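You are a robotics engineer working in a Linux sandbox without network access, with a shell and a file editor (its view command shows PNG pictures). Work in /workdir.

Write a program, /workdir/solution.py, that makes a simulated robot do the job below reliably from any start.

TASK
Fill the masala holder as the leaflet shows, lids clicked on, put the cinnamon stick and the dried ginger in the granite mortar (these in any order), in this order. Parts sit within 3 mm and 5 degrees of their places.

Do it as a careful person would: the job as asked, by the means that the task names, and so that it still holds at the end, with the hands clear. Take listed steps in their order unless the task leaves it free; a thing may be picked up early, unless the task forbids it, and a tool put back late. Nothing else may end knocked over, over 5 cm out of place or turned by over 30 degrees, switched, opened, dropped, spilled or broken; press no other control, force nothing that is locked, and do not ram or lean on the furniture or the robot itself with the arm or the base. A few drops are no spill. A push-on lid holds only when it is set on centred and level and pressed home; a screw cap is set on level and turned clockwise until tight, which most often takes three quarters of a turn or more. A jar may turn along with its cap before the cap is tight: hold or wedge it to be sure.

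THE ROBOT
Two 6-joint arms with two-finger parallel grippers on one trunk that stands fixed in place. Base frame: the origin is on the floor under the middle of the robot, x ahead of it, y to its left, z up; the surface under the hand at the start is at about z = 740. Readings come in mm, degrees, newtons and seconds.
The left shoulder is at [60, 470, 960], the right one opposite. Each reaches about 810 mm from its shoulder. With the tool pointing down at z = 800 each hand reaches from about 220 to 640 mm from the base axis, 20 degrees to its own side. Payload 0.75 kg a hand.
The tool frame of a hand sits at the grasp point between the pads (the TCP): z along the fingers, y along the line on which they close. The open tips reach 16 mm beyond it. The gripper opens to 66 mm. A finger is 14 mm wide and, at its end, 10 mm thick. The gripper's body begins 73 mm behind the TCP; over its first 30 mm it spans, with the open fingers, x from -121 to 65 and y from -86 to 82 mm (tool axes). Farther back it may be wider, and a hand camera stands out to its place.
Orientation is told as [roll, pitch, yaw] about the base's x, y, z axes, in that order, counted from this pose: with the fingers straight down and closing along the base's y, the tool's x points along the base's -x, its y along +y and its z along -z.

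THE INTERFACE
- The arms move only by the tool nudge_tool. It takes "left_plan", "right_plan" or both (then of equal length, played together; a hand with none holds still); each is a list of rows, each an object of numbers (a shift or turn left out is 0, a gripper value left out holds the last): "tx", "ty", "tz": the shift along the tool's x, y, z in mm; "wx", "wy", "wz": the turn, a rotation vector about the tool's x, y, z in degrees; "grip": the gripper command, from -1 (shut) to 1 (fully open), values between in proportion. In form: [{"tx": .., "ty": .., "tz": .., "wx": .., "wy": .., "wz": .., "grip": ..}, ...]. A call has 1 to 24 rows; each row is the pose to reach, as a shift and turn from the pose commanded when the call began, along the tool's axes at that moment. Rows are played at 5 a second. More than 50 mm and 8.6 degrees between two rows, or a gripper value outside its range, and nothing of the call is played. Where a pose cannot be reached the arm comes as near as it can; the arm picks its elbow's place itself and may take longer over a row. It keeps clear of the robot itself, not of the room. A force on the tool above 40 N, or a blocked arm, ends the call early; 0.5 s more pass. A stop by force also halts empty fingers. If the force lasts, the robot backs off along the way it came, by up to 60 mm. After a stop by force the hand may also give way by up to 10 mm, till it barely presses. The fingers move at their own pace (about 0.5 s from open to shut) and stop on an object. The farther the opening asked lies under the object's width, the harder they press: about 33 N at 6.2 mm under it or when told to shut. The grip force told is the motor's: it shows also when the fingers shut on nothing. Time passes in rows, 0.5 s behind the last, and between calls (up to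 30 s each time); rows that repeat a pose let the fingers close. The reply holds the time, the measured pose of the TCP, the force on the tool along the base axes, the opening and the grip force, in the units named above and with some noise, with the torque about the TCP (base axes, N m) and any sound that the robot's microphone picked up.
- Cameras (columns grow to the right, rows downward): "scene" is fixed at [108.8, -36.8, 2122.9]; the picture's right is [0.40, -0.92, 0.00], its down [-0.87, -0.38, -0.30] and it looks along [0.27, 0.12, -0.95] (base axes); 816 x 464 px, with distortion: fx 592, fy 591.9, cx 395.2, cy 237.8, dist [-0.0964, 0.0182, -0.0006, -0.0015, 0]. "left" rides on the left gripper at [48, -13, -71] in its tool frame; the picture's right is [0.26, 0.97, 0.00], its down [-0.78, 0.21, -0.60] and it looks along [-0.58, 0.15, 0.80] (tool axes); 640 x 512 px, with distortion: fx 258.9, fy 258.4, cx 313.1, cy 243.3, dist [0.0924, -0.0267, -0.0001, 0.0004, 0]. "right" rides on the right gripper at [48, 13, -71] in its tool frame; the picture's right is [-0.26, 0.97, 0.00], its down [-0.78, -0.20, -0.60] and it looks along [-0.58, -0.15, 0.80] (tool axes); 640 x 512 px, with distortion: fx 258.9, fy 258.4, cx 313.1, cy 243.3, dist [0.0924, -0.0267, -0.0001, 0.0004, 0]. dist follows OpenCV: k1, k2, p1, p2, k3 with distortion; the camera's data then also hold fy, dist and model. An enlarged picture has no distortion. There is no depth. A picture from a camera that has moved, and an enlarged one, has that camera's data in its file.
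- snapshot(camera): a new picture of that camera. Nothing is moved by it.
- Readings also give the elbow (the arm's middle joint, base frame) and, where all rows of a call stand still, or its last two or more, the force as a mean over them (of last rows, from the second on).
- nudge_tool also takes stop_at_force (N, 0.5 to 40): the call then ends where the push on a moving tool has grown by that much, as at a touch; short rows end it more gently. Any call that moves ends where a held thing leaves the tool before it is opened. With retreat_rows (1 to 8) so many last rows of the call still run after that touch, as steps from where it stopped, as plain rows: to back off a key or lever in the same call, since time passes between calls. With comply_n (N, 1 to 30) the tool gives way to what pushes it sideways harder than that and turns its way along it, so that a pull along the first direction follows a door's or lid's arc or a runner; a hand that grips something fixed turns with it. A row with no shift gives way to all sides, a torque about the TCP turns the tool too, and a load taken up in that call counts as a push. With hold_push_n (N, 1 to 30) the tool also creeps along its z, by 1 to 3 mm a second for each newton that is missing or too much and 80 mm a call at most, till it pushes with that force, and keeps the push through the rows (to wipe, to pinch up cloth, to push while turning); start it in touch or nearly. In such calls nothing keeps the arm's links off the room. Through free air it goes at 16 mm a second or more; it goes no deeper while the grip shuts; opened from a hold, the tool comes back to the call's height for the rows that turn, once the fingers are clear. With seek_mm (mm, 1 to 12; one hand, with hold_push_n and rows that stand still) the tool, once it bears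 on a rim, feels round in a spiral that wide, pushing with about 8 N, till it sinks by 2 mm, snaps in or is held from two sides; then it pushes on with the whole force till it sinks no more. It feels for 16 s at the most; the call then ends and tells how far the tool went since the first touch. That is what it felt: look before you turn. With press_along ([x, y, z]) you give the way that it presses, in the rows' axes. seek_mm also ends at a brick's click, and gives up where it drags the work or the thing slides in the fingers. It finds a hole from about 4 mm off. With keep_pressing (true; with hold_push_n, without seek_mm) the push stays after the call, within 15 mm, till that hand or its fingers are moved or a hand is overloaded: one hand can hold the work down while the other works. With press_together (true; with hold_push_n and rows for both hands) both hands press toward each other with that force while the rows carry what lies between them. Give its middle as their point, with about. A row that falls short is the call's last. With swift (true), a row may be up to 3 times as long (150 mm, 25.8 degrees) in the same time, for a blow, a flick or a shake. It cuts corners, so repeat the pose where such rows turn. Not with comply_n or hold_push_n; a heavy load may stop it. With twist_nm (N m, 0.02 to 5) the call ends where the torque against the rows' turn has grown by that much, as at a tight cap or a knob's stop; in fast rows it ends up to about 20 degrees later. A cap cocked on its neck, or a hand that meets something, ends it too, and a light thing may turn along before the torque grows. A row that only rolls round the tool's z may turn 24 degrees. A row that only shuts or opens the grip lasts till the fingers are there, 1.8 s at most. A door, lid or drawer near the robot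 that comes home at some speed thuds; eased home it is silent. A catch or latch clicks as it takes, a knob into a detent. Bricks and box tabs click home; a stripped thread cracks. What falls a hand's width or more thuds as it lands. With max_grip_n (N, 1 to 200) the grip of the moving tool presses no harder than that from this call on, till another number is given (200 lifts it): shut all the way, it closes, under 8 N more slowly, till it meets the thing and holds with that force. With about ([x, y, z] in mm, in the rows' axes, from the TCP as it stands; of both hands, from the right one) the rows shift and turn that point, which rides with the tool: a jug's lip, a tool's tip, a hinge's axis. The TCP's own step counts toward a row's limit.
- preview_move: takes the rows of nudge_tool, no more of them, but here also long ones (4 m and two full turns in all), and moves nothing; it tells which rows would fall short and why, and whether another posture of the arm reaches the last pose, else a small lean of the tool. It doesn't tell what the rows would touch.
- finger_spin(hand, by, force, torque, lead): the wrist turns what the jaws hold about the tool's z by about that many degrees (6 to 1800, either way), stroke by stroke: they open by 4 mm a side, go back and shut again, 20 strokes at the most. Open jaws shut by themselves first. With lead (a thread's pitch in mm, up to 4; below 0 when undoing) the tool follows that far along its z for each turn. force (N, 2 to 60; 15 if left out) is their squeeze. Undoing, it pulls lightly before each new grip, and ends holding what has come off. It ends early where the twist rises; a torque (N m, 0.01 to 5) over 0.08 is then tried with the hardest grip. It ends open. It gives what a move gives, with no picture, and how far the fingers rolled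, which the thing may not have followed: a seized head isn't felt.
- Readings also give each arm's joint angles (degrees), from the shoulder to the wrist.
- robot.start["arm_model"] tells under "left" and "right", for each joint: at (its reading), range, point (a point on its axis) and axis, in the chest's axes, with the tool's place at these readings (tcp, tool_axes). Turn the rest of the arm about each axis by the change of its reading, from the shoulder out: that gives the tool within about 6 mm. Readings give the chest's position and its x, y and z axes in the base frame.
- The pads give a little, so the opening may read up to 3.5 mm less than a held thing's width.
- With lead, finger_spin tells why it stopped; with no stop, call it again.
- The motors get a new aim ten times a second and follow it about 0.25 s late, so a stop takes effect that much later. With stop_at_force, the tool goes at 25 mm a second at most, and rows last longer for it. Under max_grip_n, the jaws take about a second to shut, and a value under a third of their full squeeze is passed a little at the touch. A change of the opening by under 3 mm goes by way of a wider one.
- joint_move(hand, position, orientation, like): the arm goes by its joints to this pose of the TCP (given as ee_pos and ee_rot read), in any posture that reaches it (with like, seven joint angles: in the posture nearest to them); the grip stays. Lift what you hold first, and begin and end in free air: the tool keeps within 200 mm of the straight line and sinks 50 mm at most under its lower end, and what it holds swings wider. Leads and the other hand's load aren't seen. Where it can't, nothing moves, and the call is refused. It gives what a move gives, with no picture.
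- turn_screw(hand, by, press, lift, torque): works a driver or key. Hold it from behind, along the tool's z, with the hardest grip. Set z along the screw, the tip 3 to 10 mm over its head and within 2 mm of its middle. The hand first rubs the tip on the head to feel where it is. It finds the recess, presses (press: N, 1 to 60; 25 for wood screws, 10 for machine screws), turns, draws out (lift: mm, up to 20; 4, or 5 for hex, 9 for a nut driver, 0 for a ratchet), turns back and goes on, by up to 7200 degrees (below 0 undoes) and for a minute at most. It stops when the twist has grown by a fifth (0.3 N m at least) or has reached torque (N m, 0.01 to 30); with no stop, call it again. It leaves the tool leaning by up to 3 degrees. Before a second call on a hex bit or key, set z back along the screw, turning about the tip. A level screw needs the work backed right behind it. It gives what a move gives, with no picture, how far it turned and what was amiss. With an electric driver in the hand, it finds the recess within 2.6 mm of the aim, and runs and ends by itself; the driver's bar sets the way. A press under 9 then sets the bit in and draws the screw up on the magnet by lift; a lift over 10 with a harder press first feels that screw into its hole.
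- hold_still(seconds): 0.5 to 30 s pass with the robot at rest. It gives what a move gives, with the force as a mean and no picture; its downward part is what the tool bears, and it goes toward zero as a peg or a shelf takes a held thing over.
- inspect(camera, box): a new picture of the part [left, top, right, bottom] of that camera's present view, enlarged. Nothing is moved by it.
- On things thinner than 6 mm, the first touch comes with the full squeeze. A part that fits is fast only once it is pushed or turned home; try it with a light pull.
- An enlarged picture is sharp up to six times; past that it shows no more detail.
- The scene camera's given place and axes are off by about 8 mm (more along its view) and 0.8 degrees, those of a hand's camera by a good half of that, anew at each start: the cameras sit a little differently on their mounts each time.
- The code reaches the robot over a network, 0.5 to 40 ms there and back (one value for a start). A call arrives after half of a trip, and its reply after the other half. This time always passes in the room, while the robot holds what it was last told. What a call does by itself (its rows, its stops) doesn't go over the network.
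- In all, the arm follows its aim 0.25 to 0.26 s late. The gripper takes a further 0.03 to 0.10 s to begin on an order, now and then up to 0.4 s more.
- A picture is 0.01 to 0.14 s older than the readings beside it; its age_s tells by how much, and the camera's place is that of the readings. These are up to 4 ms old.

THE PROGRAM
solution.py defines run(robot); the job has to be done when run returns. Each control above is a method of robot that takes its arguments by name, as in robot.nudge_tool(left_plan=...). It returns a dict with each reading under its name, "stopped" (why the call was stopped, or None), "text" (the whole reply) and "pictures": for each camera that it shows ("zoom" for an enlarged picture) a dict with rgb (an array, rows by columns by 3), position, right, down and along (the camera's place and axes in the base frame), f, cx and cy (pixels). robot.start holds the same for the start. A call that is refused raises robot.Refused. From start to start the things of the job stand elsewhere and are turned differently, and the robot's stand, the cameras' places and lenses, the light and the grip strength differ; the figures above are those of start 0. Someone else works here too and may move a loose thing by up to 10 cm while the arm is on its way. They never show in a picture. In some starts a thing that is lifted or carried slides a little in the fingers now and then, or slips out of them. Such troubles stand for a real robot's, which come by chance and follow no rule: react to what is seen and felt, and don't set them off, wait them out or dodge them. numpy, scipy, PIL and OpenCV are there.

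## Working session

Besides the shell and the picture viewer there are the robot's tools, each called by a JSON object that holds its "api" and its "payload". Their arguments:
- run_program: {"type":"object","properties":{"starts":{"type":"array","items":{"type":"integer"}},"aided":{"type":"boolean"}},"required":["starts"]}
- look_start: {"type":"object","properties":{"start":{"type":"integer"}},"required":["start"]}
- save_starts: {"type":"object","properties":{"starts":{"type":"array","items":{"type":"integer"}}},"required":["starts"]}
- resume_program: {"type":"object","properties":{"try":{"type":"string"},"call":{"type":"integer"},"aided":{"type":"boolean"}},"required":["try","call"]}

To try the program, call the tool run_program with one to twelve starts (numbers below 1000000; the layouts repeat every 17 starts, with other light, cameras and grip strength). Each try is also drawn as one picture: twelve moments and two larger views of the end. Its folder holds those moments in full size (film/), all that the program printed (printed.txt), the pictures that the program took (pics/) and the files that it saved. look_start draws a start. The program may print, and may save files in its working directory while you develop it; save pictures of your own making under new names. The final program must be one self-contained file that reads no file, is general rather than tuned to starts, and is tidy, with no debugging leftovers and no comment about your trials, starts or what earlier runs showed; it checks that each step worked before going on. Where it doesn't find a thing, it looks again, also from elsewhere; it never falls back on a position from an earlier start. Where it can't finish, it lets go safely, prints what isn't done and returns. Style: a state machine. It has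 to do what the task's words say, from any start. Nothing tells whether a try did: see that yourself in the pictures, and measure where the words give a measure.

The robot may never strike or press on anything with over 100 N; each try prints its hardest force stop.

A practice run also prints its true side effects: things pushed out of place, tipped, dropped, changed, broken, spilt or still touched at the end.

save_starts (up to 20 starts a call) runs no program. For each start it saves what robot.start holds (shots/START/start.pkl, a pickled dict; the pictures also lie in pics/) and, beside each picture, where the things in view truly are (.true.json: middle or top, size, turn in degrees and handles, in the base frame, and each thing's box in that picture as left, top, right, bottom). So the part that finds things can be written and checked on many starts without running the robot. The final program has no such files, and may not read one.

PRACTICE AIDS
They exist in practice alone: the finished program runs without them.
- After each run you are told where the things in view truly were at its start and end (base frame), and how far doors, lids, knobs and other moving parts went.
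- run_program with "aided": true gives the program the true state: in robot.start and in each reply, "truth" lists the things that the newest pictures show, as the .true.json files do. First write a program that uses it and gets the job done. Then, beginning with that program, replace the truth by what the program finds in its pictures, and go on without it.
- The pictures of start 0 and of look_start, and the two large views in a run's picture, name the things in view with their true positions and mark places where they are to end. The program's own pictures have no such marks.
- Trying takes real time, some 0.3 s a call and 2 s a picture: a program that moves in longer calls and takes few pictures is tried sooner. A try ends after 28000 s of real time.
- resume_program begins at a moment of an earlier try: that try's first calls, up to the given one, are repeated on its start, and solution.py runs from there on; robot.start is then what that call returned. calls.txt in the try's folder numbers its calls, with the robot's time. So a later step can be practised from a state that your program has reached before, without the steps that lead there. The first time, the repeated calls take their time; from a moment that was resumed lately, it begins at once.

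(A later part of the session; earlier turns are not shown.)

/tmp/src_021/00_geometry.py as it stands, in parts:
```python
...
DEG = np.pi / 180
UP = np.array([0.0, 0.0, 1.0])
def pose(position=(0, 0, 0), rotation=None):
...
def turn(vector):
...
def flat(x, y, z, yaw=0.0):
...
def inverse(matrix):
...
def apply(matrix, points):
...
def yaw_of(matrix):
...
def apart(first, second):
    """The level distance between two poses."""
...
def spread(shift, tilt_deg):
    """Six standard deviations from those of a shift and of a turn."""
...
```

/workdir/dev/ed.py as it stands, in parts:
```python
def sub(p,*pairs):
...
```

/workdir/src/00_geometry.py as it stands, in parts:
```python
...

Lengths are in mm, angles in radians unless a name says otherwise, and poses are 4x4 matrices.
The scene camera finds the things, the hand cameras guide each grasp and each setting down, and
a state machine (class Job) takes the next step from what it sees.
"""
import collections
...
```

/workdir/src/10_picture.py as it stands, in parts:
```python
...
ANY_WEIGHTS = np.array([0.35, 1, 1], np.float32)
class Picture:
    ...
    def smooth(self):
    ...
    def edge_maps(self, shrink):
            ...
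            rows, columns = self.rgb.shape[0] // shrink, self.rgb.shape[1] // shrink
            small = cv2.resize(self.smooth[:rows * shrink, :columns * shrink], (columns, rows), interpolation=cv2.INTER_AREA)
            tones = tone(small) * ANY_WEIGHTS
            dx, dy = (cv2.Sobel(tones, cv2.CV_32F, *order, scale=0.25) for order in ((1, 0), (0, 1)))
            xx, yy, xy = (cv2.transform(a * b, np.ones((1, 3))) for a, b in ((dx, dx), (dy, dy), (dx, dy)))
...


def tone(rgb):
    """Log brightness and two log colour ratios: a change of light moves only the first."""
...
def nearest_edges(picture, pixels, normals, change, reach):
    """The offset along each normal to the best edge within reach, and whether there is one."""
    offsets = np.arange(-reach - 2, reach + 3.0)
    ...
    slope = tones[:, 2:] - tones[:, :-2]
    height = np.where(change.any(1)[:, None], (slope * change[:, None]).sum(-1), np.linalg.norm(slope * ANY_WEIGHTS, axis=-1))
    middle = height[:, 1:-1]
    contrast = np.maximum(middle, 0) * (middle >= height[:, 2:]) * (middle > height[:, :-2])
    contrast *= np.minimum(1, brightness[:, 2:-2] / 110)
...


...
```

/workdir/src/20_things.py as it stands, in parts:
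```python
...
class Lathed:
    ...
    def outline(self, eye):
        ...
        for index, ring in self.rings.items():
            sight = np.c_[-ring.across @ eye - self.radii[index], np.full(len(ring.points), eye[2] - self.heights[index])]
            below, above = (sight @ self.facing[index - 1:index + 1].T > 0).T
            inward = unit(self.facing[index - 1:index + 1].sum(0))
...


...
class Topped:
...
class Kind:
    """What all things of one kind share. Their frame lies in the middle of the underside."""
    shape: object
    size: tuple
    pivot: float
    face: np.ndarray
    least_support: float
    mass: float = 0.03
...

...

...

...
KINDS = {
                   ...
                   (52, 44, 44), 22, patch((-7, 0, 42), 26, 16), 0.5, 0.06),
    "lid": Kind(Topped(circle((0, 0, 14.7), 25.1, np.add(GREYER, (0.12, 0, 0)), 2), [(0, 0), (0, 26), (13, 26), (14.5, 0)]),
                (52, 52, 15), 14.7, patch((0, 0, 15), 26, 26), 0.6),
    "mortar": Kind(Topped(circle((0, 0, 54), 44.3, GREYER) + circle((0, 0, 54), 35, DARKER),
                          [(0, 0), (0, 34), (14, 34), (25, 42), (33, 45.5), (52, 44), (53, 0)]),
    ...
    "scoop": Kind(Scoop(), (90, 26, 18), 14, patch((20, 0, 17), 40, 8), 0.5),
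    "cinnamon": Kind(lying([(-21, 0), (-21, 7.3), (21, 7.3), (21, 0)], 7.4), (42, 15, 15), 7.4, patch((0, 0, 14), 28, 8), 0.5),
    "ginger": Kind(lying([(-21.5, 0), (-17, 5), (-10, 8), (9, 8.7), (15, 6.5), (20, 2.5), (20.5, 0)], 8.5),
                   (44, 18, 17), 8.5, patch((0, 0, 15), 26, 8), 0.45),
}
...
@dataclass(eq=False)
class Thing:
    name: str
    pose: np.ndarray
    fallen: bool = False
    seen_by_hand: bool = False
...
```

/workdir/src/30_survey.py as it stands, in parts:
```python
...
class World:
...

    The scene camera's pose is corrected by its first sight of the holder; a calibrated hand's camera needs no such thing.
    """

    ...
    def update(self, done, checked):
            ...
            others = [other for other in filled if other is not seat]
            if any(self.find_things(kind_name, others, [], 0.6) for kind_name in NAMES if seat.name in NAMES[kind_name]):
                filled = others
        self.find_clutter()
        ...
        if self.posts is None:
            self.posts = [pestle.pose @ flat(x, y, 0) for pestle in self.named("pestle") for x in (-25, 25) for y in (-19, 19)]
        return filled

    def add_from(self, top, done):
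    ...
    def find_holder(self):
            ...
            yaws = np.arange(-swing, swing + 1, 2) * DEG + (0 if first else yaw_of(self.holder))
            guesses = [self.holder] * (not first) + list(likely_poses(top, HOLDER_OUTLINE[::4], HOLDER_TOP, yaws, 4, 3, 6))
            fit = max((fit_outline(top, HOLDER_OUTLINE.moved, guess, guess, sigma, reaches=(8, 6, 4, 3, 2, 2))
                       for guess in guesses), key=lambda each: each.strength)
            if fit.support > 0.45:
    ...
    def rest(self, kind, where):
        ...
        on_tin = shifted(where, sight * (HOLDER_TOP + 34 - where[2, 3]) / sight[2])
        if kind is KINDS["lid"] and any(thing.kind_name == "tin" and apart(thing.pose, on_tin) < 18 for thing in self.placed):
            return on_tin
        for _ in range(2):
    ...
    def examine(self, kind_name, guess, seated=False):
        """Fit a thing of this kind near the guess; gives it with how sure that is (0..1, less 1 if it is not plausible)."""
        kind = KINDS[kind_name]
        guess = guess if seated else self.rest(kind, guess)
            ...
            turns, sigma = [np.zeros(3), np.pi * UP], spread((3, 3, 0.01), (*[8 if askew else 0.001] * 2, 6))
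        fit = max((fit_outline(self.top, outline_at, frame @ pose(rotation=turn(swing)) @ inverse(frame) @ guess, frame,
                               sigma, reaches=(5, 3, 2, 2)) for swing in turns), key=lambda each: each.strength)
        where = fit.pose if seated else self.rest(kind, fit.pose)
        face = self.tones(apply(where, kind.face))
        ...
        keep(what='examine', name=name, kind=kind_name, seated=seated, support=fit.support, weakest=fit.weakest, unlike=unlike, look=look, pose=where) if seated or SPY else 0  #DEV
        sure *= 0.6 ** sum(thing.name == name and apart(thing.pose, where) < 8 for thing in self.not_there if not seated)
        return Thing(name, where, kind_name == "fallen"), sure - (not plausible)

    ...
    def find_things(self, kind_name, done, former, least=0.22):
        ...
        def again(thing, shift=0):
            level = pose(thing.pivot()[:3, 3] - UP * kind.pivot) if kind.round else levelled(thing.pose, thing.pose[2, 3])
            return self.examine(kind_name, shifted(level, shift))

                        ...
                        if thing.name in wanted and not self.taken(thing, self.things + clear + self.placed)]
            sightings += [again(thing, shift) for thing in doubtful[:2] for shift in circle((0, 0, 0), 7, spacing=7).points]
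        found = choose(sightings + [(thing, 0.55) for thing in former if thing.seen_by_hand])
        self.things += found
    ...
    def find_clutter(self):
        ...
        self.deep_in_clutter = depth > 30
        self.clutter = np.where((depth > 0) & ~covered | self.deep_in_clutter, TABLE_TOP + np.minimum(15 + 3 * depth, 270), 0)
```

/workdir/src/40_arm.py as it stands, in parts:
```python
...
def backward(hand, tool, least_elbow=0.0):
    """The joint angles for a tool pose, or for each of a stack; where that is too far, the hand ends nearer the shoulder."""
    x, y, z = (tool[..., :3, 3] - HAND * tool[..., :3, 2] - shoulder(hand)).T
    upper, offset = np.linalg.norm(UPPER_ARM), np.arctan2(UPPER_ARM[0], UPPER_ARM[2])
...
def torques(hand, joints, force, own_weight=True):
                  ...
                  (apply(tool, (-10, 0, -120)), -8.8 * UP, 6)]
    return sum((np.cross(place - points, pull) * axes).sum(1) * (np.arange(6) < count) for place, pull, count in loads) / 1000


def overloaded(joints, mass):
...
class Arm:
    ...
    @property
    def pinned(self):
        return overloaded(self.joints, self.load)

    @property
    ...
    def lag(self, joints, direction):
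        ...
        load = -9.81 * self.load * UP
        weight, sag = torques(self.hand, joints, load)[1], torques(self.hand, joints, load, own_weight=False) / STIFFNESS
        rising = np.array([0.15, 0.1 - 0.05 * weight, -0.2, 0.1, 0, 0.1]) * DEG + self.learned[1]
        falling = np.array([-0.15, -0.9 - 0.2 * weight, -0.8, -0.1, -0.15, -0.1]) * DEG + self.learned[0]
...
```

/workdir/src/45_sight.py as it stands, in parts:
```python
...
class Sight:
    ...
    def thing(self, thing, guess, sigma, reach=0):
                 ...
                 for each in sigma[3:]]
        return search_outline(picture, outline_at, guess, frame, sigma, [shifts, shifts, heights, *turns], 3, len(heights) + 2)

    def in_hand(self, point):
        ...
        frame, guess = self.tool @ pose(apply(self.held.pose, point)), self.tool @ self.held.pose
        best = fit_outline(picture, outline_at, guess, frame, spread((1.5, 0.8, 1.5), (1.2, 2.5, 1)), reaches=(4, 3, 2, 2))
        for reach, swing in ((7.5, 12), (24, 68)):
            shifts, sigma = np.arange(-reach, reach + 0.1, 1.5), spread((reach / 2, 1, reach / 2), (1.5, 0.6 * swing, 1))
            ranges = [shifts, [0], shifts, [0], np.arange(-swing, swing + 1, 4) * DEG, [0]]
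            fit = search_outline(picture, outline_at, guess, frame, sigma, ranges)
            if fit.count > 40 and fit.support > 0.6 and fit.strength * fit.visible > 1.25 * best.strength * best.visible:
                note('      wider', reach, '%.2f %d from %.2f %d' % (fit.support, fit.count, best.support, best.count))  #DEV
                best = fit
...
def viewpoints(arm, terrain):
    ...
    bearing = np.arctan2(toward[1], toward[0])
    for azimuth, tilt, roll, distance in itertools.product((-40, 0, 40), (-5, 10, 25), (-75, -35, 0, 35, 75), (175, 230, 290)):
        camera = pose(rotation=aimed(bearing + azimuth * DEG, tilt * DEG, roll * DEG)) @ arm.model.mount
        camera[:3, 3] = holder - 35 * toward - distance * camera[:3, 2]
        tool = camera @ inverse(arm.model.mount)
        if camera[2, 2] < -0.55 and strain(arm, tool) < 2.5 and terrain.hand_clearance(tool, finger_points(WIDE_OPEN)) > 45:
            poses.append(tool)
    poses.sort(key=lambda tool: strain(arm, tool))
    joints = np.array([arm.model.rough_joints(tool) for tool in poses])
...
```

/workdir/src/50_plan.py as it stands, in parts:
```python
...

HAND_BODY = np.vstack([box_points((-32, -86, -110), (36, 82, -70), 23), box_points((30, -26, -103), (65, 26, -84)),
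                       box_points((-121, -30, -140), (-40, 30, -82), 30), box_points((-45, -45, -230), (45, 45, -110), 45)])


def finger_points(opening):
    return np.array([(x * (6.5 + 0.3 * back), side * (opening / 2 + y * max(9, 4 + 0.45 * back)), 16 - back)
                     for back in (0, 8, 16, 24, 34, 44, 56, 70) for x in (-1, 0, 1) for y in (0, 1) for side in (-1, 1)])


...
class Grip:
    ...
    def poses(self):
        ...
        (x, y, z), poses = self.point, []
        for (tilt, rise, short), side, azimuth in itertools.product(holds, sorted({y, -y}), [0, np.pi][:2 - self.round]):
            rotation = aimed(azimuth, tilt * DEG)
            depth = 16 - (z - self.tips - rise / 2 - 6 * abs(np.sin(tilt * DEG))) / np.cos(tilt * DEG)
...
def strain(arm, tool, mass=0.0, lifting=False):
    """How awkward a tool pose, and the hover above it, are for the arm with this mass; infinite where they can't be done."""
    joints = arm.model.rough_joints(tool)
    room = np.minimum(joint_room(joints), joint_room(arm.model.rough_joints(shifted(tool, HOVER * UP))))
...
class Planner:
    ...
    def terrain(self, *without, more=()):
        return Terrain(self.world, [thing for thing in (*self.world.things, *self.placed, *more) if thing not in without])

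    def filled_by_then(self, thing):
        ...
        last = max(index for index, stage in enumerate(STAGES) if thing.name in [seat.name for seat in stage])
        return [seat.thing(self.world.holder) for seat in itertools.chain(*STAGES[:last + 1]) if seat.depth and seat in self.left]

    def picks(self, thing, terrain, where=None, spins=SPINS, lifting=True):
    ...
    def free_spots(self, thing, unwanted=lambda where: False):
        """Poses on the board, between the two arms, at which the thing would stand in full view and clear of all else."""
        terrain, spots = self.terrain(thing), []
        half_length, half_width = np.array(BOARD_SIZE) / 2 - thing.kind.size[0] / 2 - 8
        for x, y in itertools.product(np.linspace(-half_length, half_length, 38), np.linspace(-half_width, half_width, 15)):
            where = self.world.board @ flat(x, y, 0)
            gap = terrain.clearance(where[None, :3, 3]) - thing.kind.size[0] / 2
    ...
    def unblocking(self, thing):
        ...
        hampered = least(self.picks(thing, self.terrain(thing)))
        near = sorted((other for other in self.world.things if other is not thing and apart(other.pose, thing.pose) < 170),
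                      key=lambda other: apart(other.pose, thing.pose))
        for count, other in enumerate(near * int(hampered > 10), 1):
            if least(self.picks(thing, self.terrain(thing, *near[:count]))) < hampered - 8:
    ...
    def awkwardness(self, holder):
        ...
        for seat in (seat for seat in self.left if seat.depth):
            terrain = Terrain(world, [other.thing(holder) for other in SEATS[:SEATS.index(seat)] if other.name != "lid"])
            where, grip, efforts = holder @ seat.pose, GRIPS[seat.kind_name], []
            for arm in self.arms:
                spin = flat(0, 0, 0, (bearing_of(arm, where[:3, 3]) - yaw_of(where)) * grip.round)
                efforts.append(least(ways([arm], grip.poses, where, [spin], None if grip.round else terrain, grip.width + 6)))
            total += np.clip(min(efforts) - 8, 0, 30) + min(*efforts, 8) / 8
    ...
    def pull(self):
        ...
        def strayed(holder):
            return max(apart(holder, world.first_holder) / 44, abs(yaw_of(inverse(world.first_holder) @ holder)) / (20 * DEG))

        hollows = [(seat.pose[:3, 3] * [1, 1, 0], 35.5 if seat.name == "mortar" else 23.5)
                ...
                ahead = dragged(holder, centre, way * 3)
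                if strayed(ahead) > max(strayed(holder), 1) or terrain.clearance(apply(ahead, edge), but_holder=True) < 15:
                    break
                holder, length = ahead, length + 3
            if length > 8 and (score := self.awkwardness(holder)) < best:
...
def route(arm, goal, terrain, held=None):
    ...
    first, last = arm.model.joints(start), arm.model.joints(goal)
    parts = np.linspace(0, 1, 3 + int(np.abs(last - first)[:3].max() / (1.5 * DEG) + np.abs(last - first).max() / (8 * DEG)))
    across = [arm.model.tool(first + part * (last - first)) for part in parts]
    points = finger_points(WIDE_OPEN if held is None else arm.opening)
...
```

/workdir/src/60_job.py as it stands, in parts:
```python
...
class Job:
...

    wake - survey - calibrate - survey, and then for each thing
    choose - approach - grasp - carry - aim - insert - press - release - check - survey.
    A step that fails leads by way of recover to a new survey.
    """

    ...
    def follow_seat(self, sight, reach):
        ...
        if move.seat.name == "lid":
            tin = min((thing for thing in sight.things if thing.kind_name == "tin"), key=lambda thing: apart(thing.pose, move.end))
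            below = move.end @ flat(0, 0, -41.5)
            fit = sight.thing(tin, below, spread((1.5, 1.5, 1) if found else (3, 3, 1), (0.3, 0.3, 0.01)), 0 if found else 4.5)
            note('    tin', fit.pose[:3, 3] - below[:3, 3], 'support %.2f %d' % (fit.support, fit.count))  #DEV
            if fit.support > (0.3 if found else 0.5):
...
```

```bash
cd /workdir && cp -r src /tmp/src_before_tidy && cat > /tmp/tidy.py <<'EOF'
from ed import sub
sub('00_geometry.py',
('''Lengths are in mm, angles in radians unless a name says otherwise, and poses are 4x4 matrices.
The scene camera finds the things, the hand cameras guide each grasp and each setting down, and
a state machine (class Job) takes the next step from what it sees.
''','''Before each move the things are found from above, in enlargements of the scene camera's picture.
The hands' cameras, calibrated on the holder, then guide the grasp and the setting down and check
the result. A state machine (class Job, at the end) takes each next step from what has been seen.

Lengths are in mm, angles in radians unless a name says otherwise, and poses are 4x4 matrices.
'''))
sub('10_picture.py',
('''            small = cv2.resize(self.smooth[:rows * shrink, :columns * shrink], (columns, rows), interpolation=cv2.INTER_AREA)
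            tones = tone(small) * ANY_WEIGHTS
''','''            whole_cells = self.smooth[:rows * shrink, :columns * shrink]
            tones = tone(cv2.resize(whole_cells, (columns, rows), interpolation=cv2.INTER_AREA)) * ANY_WEIGHTS
'''),
('''    height = np.where(change.any(1)[:, None], (slope * change[:, None]).sum(-1), np.linalg.norm(slope * ANY_WEIGHTS, axis=-1))
''','''    height = np.where(change.any(1)[:, None], (slope * change[:, None]).sum(-1),
                      np.linalg.norm(slope * ANY_WEIGHTS, axis=-1))
'''),
('"""The offset along each normal to the best edge within reach, and whether there is one."""','"""The offset along each normal to the best edge within reach, and that edge\'s contrast."""'))
sub('20_things.py',
('''            sight = np.c_[-ring.across @ eye - self.radii[index], np.full(len(ring.points), eye[2] - self.heights[index])]
''','''            sight = np.c_[-ring.across @ eye - self.radii[index], eye[2] - ring.points[:, 2]]
'''),
('''    "lid": Kind(Topped(circle((0, 0, 14.7), 25.1, np.add(GREYER, (0.12, 0, 0)), 2), [(0, 0), (0, 26), (13, 26), (14.5, 0)]),
''','''    "lid": Kind(Topped(circle((0, 0, 14.7), 25.1, np.add(GREYER, (0.12, 0, 0)), 2),
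                       [(0, 0), (0, 26), (13, 26), (14.5, 0)]),
'''),
('''    "cinnamon": Kind(lying([(-21, 0), (-21, 7.3), (21, 7.3), (21, 0)], 7.4), (42, 15, 15), 7.4, patch((0, 0, 14), 28, 8), 0.5),
''','''    "cinnamon": Kind(lying([(-21, 0), (-21, 7.3), (21, 7.3), (21, 0)], 7.4),
                     (42, 15, 15), 7.4, patch((0, 0, 14), 28, 8), 0.5),
'''),
('''    """What all things of one kind share. Their frame lies in the middle of the underside."""
''','''    """What all things of one kind share. Their frame lies in the middle of the underside.

    pivot is the height of the outline that is seen from above, face the points whose colour tells the thing, and
    least_support the share of the outline that has to lie on edges. The foot is narrower than the body by undercut.
    """
'''),
('''class Thing:
    name: str
''','''class Thing:
    """A loose thing; seen_by_hand if only a search has shown it, measured once it has been seen from close by."""
    name: str
'''))
sub('30_survey.py',
('''    The scene camera's pose is corrected by its first sight of the holder; a calibrated hand's camera needs no such thing.
''','''    The scene camera's pose is corrected by its first sight of the holder; a calibrated hand's camera is taken as it is.
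'''),
('''            if any(self.find_things(kind_name, others, [], 0.6) for kind_name in NAMES if seat.name in NAMES[kind_name]):
''','''            if any(self.find_things(kind, others, [], 0.6) for kind in NAMES if seat.name in NAMES[kind]):
'''),
('''            self.posts = [pestle.pose @ flat(x, y, 0) for pestle in self.named("pestle") for x in (-25, 25) for y in (-19, 19)]
''','''            self.posts = [pestle.pose @ flat(x, y, 0)
                          for pestle in self.named("pestle") for x in (-25, 25) for y in (-19, 19)]
'''),
('''            guesses = [self.holder] * (not first) + list(likely_poses(top, HOLDER_OUTLINE[::4], HOLDER_TOP, yaws, 4, 3, 6))
''','''            guesses = [self.holder] * (not first)
            guesses += likely_poses(top, HOLDER_OUTLINE[::4], HOLDER_TOP, yaws, 4, 3, 6)
'''),
('''        if kind is KINDS["lid"] and any(thing.kind_name == "tin" and apart(thing.pose, on_tin) < 18 for thing in self.placed):
''','''        tins = [thing for thing in self.placed if thing.kind_name == "tin"]
        if kind is KINDS["lid"] and any(apart(tin.pose, on_tin) < 18 for tin in tins):
'''),
('''        """Fit a thing of this kind near the guess; gives it with how sure that is (0..1, less 1 if it is not plausible)."""
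''','''        """Fit a thing of this kind near the guess; gives it with how sure that is (0..1, less 1 if implausible)."""
'''),
('''        fit = max((fit_outline(self.top, outline_at, frame @ pose(rotation=turn(swing)) @ inverse(frame) @ guess, frame,
                               sigma, reaches=(5, 3, 2, 2)) for swing in turns), key=lambda each: each.strength)
''','''        starts = [frame @ pose(rotation=turn(swing)) @ inverse(frame) @ guess for swing in turns]
        fit = max((fit_outline(self.top, outline_at, start, frame, sigma, reaches=(5, 3, 2, 2)) for start in starts),
                  key=lambda each: each.strength)
'''),
('''        sure *= 0.6 ** sum(thing.name == name and apart(thing.pose, where) < 8 for thing in self.not_there if not seated)
''','''        if not seated:
            sure *= 0.6 ** sum(thing.name == name and apart(thing.pose, where) < 8 for thing in self.not_there)
'''),
('''            level = pose(thing.pivot()[:3, 3] - UP * kind.pivot) if kind.round else levelled(thing.pose, thing.pose[2, 3])
''','''            upright = pose(thing.pivot()[:3, 3] - UP * kind.pivot)
            level = upright if kind.round else levelled(thing.pose, thing.pose[2, 3])
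'''),
('''            sightings += [again(thing, shift) for thing in doubtful[:2] for shift in circle((0, 0, 0), 7, spacing=7).points]
''','''            around = circle((0, 0, 0), 7, spacing=7).points
            sightings += [again(thing, shift) for thing in doubtful[:2] for shift in around]
'''),
('''        self.clutter = np.where((depth > 0) & ~covered | self.deep_in_clutter, TABLE_TOP + np.minimum(15 + 3 * depth, 270), 0)
''','''        cluttered = (depth > 0) & ~covered | self.deep_in_clutter
        self.clutter = np.where(cluttered, TABLE_TOP + np.minimum(15 + 3 * depth, 270), 0)
'''))
sub('40_arm.py',
('''    """The joint angles for a tool pose, or for each of a stack; where that is too far, the hand ends nearer the shoulder."""
''','''    """The joint angles for a tool pose, or for each of a stack; where that is too far, the hand ends short of it."""
'''),
('''    return sum((np.cross(place - points, pull) * axes).sum(1) * (np.arange(6) < count) for place, pull, count in loads) / 1000
''','''    return sum((np.cross(place - points, pull) * axes).sum(1) * (np.arange(6) < count)
               for place, pull, count in loads) / 1000
'''),
('''        weight, sag = torques(self.hand, joints, load)[1], torques(self.hand, joints, load, own_weight=False) / STIFFNESS
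''','''        weight = torques(self.hand, joints, load)[1]
        sag = torques(self.hand, joints, load, own_weight=False) / STIFFNESS
'''),
('''    def pinned(self):
''','''    def pinned(self):
        """Whether the arm is stretched too far to lift what it holds."""
'''))
sub('45_sight.py',
('''        return search_outline(picture, outline_at, guess, frame, sigma, [shifts, shifts, heights, *turns], 3, len(heights) + 2)
''','''        ranges = [shifts, shifts, heights, *turns]
        return search_outline(picture, outline_at, guess, frame, sigma, ranges, 3, len(heights) + 2)
'''),
('''        best = fit_outline(picture, outline_at, guess, frame, spread((1.5, 0.8, 1.5), (1.2, 2.5, 1)), reaches=(4, 3, 2, 2))
        for reach, swing in ((7.5, 12), (24, 68)):
            shifts, sigma = np.arange(-reach, reach + 0.1, 1.5), spread((reach / 2, 1, reach / 2), (1.5, 0.6 * swing, 1))
''','''        sigma = spread((1.5, 0.8, 1.5), (1.2, 2.5, 1))
        best = fit_outline(picture, outline_at, guess, frame, sigma, reaches=(4, 3, 2, 2))
        for reach, swing in ((7.5, 12), (24, 68)):
            sigma = spread((reach / 2, 1, reach / 2), (1.5, 0.6 * swing, 1))
            shifts = np.arange(-reach, reach + 0.1, 1.5)
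'''),
('''            if fit.count > 40 and fit.support > 0.6 and fit.strength * fit.visible > 1.25 * best.strength * best.visible:
''','''            clearer = fit.strength * fit.visible > 1.25 * best.strength * best.visible
            if clearer and fit.count > 40 and fit.support > 0.6:
'''),
('''    for azimuth, tilt, roll, distance in itertools.product((-40, 0, 40), (-5, 10, 25), (-75, -35, 0, 35, 75), (175, 230, 290)):
''','''    choices = (-40, 0, 40), (-5, 10, 25), (-75, -35, 0, 35, 75), (175, 230, 290)
    for azimuth, tilt, roll, distance in itertools.product(*choices):
'''),
('''        if camera[2, 2] < -0.55 and strain(arm, tool) < 2.5 and terrain.hand_clearance(tool, finger_points(WIDE_OPEN)) > 45:
            poses.append(tool)
''','''        easy = camera[2, 2] < -0.55 and strain(arm, tool) < 2.5
        if easy and terrain.hand_clearance(tool, finger_points(WIDE_OPEN)) > 45:
            poses.append(tool)
'''))
sub('50_plan.py',
('''HAND_BODY = np.vstack([box_points((-32, -86, -110), (36, 82, -70), 23), box_points((30, -26, -103), (65, 26, -84)),
                       box_points((-121, -30, -140), (-40, 30, -82), 30), box_points((-45, -45, -230), (45, 45, -110), 45)])
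''','''HAND_BODY = np.vstack([box_points((-32, -86, -110), (36, 82, -70), 23),
                       box_points((30, -26, -103), (65, 26, -84)),
                       box_points((-121, -30, -140), (-40, 30, -82), 30),
                       box_points((-45, -45, -230), (45, 45, -110), 45)])
'''),
('''    return np.array([(x * (6.5 + 0.3 * back), side * (opening / 2 + y * max(9, 4 + 0.45 * back)), 16 - back)
                     for back in (0, 8, 16, 24, 34, 44, 56, 70) for x in (-1, 0, 1) for y in (0, 1) for side in (-1, 1)])
''','''    choices = (0, 8, 16, 24, 34, 44, 56, 70), (-1, 0, 1), (0, 1), (-1, 1)
    return np.array([(x * (6.5 + 0.3 * back), side * (opening / 2 + y * max(9, 4 + 0.45 * back)), 16 - back)
                     for back, x, y, side in itertools.product(*choices)])
'''),
('''        for (tilt, rise, short), side, azimuth in itertools.product(holds, sorted({y, -y}), [0, np.pi][:2 - self.round]):
''','''        azimuths = [0] if self.round else [0, np.pi]
        for (tilt, rise, short), side, azimuth in itertools.product(holds, sorted({y, -y}), azimuths):
'''),
('''    """How awkward a tool pose, and the hover above it, are for the arm with this mass; infinite where they can't be done."""
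''','''    """How awkward a tool pose, and the hover above it, are for the arm with this mass; infinite if out of reach."""
'''),
('''        return [seat.thing(self.world.holder) for seat in itertools.chain(*STAGES[:last + 1]) if seat.depth and seat in self.left]
''','''        seats = itertools.chain(*STAGES[:last + 1])
        return [seat.thing(self.world.holder) for seat in seats if seat.depth and seat in self.left]
'''),
('''        return Terrain(self.world, [thing for thing in (*self.world.things, *self.placed, *more) if thing not in without])
''','''        things = (*self.world.things, *self.placed, *more)
        return Terrain(self.world, [thing for thing in things if thing not in without])
'''),
('''        """Poses on the board, between the two arms, at which the thing would stand in full view and clear of all else."""
''','''        """Poses on the board, between the arms, at which the thing would stand in full view and clear of all else."""
'''),
('''        half_length, half_width = np.array(BOARD_SIZE) / 2 - thing.kind.size[0] / 2 - 8
        for x, y in itertools.product(np.linspace(-half_length, half_length, 38), np.linspace(-half_width, half_width, 15)):
''','''        half_x, half_y = np.array(BOARD_SIZE) / 2 - thing.kind.size[0] / 2 - 8
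        for x, y in itertools.product(np.linspace(-half_x, half_x, 38), np.linspace(-half_y, half_y, 15)):
'''),
('''        near = sorted((other for other in self.world.things if other is not thing and apart(other.pose, thing.pose) < 170),
                      key=lambda other: apart(other.pose, thing.pose))
''','''        near = [other for other in self.world.things if other is not thing and apart(other.pose, thing.pose) < 170]
        near.sort(key=lambda other: apart(other.pose, thing.pose))
'''),
('''            terrain = Terrain(world, [other.thing(holder) for other in SEATS[:SEATS.index(seat)] if other.name != "lid"])
            where, grip, efforts = holder @ seat.pose, GRIPS[seat.kind_name], []
''','''            where, grip, efforts = holder @ seat.pose, GRIPS[seat.kind_name], []
            before = [other.thing(holder) for other in SEATS[:SEATS.index(seat)] if other.name != "lid"]
            terrain = None if grip.round else Terrain(world, before)
'''),
('''[spin], None if grip.round else terrain, grip.width + 6)))''','''[spin], terrain, grip.width + 6)))'''),
('''            return max(apart(holder, world.first_holder) / 44, abs(yaw_of(inverse(world.first_holder) @ holder)) / (20 * DEG))
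''','''            turned = abs(yaw_of(inverse(world.first_holder) @ holder))
            return max(apart(holder, world.first_holder) / 44, turned / (20 * DEG))
'''),
('''                if strayed(ahead) > max(strayed(holder), 1) or terrain.clearance(apply(ahead, edge), but_holder=True) < 15:
                    break
''','''                too_far = strayed(ahead) > max(strayed(holder), 1)
                if too_far or terrain.clearance(apply(ahead, edge), but_holder=True) < 15:
                    break
'''),
('''    parts = np.linspace(0, 1, 3 + int(np.abs(last - first)[:3].max() / (1.5 * DEG) + np.abs(last - first).max() / (8 * DEG)))
''','''    swings = np.abs(last - first)
    parts = np.linspace(0, 1, 3 + int(swings[:3].max() / (1.5 * DEG) + swings.max() / (8 * DEG)))
'''))
sub('60_job.py',
('''            tin = min((thing for thing in sight.things if thing.kind_name == "tin"), key=lambda thing: apart(thing.pose, move.end))
            below = move.end @ flat(0, 0, -41.5)
            fit = sight.thing(tin, below, spread((1.5, 1.5, 1) if found else (3, 3, 1), (0.3, 0.3, 0.01)), 0 if found else 4.5)
''','''            tins = [thing for thing in sight.things if thing.kind_name == "tin"]
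            tin, below = min(tins, key=lambda each: apart(each.pose, move.end)), move.end @ flat(0, 0, -41.5)
            sigma = spread((1.5, 1.5, 1) if found else (3, 3, 1), (0.3, 0.3, 0.01))
            fit = sight.thing(tin, below, sigma, 0 if found else 4.5)
'''),
('''    wake - survey - calibrate - survey, and then for each thing
    choose - approach - grasp - carry - aim - insert - press - release - check - survey.
    A step that fails leads by way of recover to a new survey.
''','''    At first:        wake - survey - calibrate - survey (- change_surveyor - survey)
    For each thing:  choose - approach - grasp - carry - aim - insert (- press) - release - check - survey
    Where need be:   search, for what the survey does not show; draw_holder, to bring far seats within reach;
                     set_down instead of insert, for a spice or at a handier spot; look_again, for a seat that
                     is not seen; adapt, to a thing that has slid in the fingers; press_from_above, for a lid
                     that has not clicked
    On a setback:    recover (- carry it back, or put_down) - survey
    At last:         finish
'''))
EOF
./py /tmp/tidy.py && for f in src/*.py; do awk -v f=$f 'length>120 && !/#DEV$/ {print f":"NR": "length}' $f; done; python dev/build.py dev; cat dev/allplans.sh; cat dev/t_plan.py | head -60
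```

```text
2438 lines
#!/bin/bash
cd /workdir; ./py dev/t_plan.py 13 0 1 2 3 4 5 6 7 > /tmp/p1.txt & ./py dev/t_plan.py 8 9 10 11 12 14 15 16 > /tmp/p2.txt; wait; cat /tmp/p1.txt /tmp/p2.txt | grep -c . ; grep NONE /tmp/p?.txt; cat /tmp/p1.txt /tmp/p2.txt | tr '|' '\n' | awk -F/ '/^[0-9]+ /{split($0,a," "); s=a[1]} $2>=12 {printf "%s:%s  ", s, $0}'
from tops import *
import time,sys,os,copy
class FakeArm:
    def __init__(s,h): s.hand=h; s.model=Calibration(h,np.eye(4)); s.side=SIDES[h]; s.mishaps=[]
if os.path.exists('/workdir/dev/worlds.pkl'): W=pickle.load(open('/workdir/dev/worlds.pkl','rb'))
else:
    W={}
    for s in range(17):
        top,T=top_of(s); w=World(); w.take_in(top); w.update([],set()); w.top=None; W[s]=w
    pickle.dump(W,open('/workdir/dev/worlds.pkl','wb'))
arms=[FakeArm(h) for h in SIDES]
def simulate(w):
    w.first_holder=w.holder; done=[]; out=[]; w.slack=0; w.room_in_view=np.full(GRID.shape[:2],999.)
    for _ in range(40):
        P=Planner(arms,w,done)
        if not P.due: break
        pull=P.pull() if not done else None
        m=P.room_for(pull) if pull else P.next_move()
        if pull and not m:
            out.append('PULL %s %s -> %s awk %.0f>%.0f'%(pull.arm.hand,(pull.end-pull.start)[:2,3].round(),(as_step(inverse(w.holder)@pull.holder)/spread(1,1))[[0,1,5]].round(),P.awkwardness(w.holder),P.awkwardness(pull.holder))); w.holder=pull.holder; continue
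        if m is None:
            out.append('NONE:'+','.join(x.name+' %.1f'%least(P.settings(x,P.terrain())) for x in P.due)+str([(t.pose[:3,3].round().tolist(),float(least(P.picks(t,P.terrain(t))))) for t in w.things if t.name in [x.name for x in P.due]])); done+=P.due; w.things=[t for t in w.things if t.name not in [x.name for x in P.due]]; continue
        tilt=np.arcsin(-m.grasp[2,0])/DEG
        out.append('%s%s %s%.0f/%.0f'%('' if m.seat else '>',m.thing.name[:3],m.arm.hand[0].upper(),tilt,m.effort))
        m.thing.pose=m.end if m.seat else levelled(m.end,746)
        if m.seat: done.append(m.seat); w.things.remove(m.thing)
    return out
if __name__=='__main__':
  for s in map(int,sys.argv[1:]):
    t0=time.time(); out=simulate(copy.deepcopy(W[s]))
    print(s,'%.0fs'%(time.time()-t0),'|'.join(out),flush=True)
```

```bash
cd /workdir && ./py dev/t_plan.py 10 4 | cut -c1-400; tail -5 solution.py | cut -c1-150
```

```text
10 155s >gin R0/4|PULL left [-65. -29.] -> [-38. -19.  11.] awk 39>3|tea L39/5|pep L24/3|car L30/3|clo L8/1|lid L35/5|lid L24/4|lid L8/2|lid L0/1|mor R0/0|>pes R0/13|pes R30/8|sco R16/4|>cin L0/10|cin R16/6|gin R0/2
4 41s pep L16/3|tea L39/7|car L8/1|clo L0/1|lid L24/3|lid L35/6|lid L8/2|lid L24/3|>mor R30/9|mor L35/5|pes R8/4|sco R0/3|>cin R0/7|cin L0/2|gin L0/3
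            except EOFError: return out
_COUNT = [0]
def snap_count(n=1):
    _COUNT[0] += n; return _COUNT[0]
SPY = False
```

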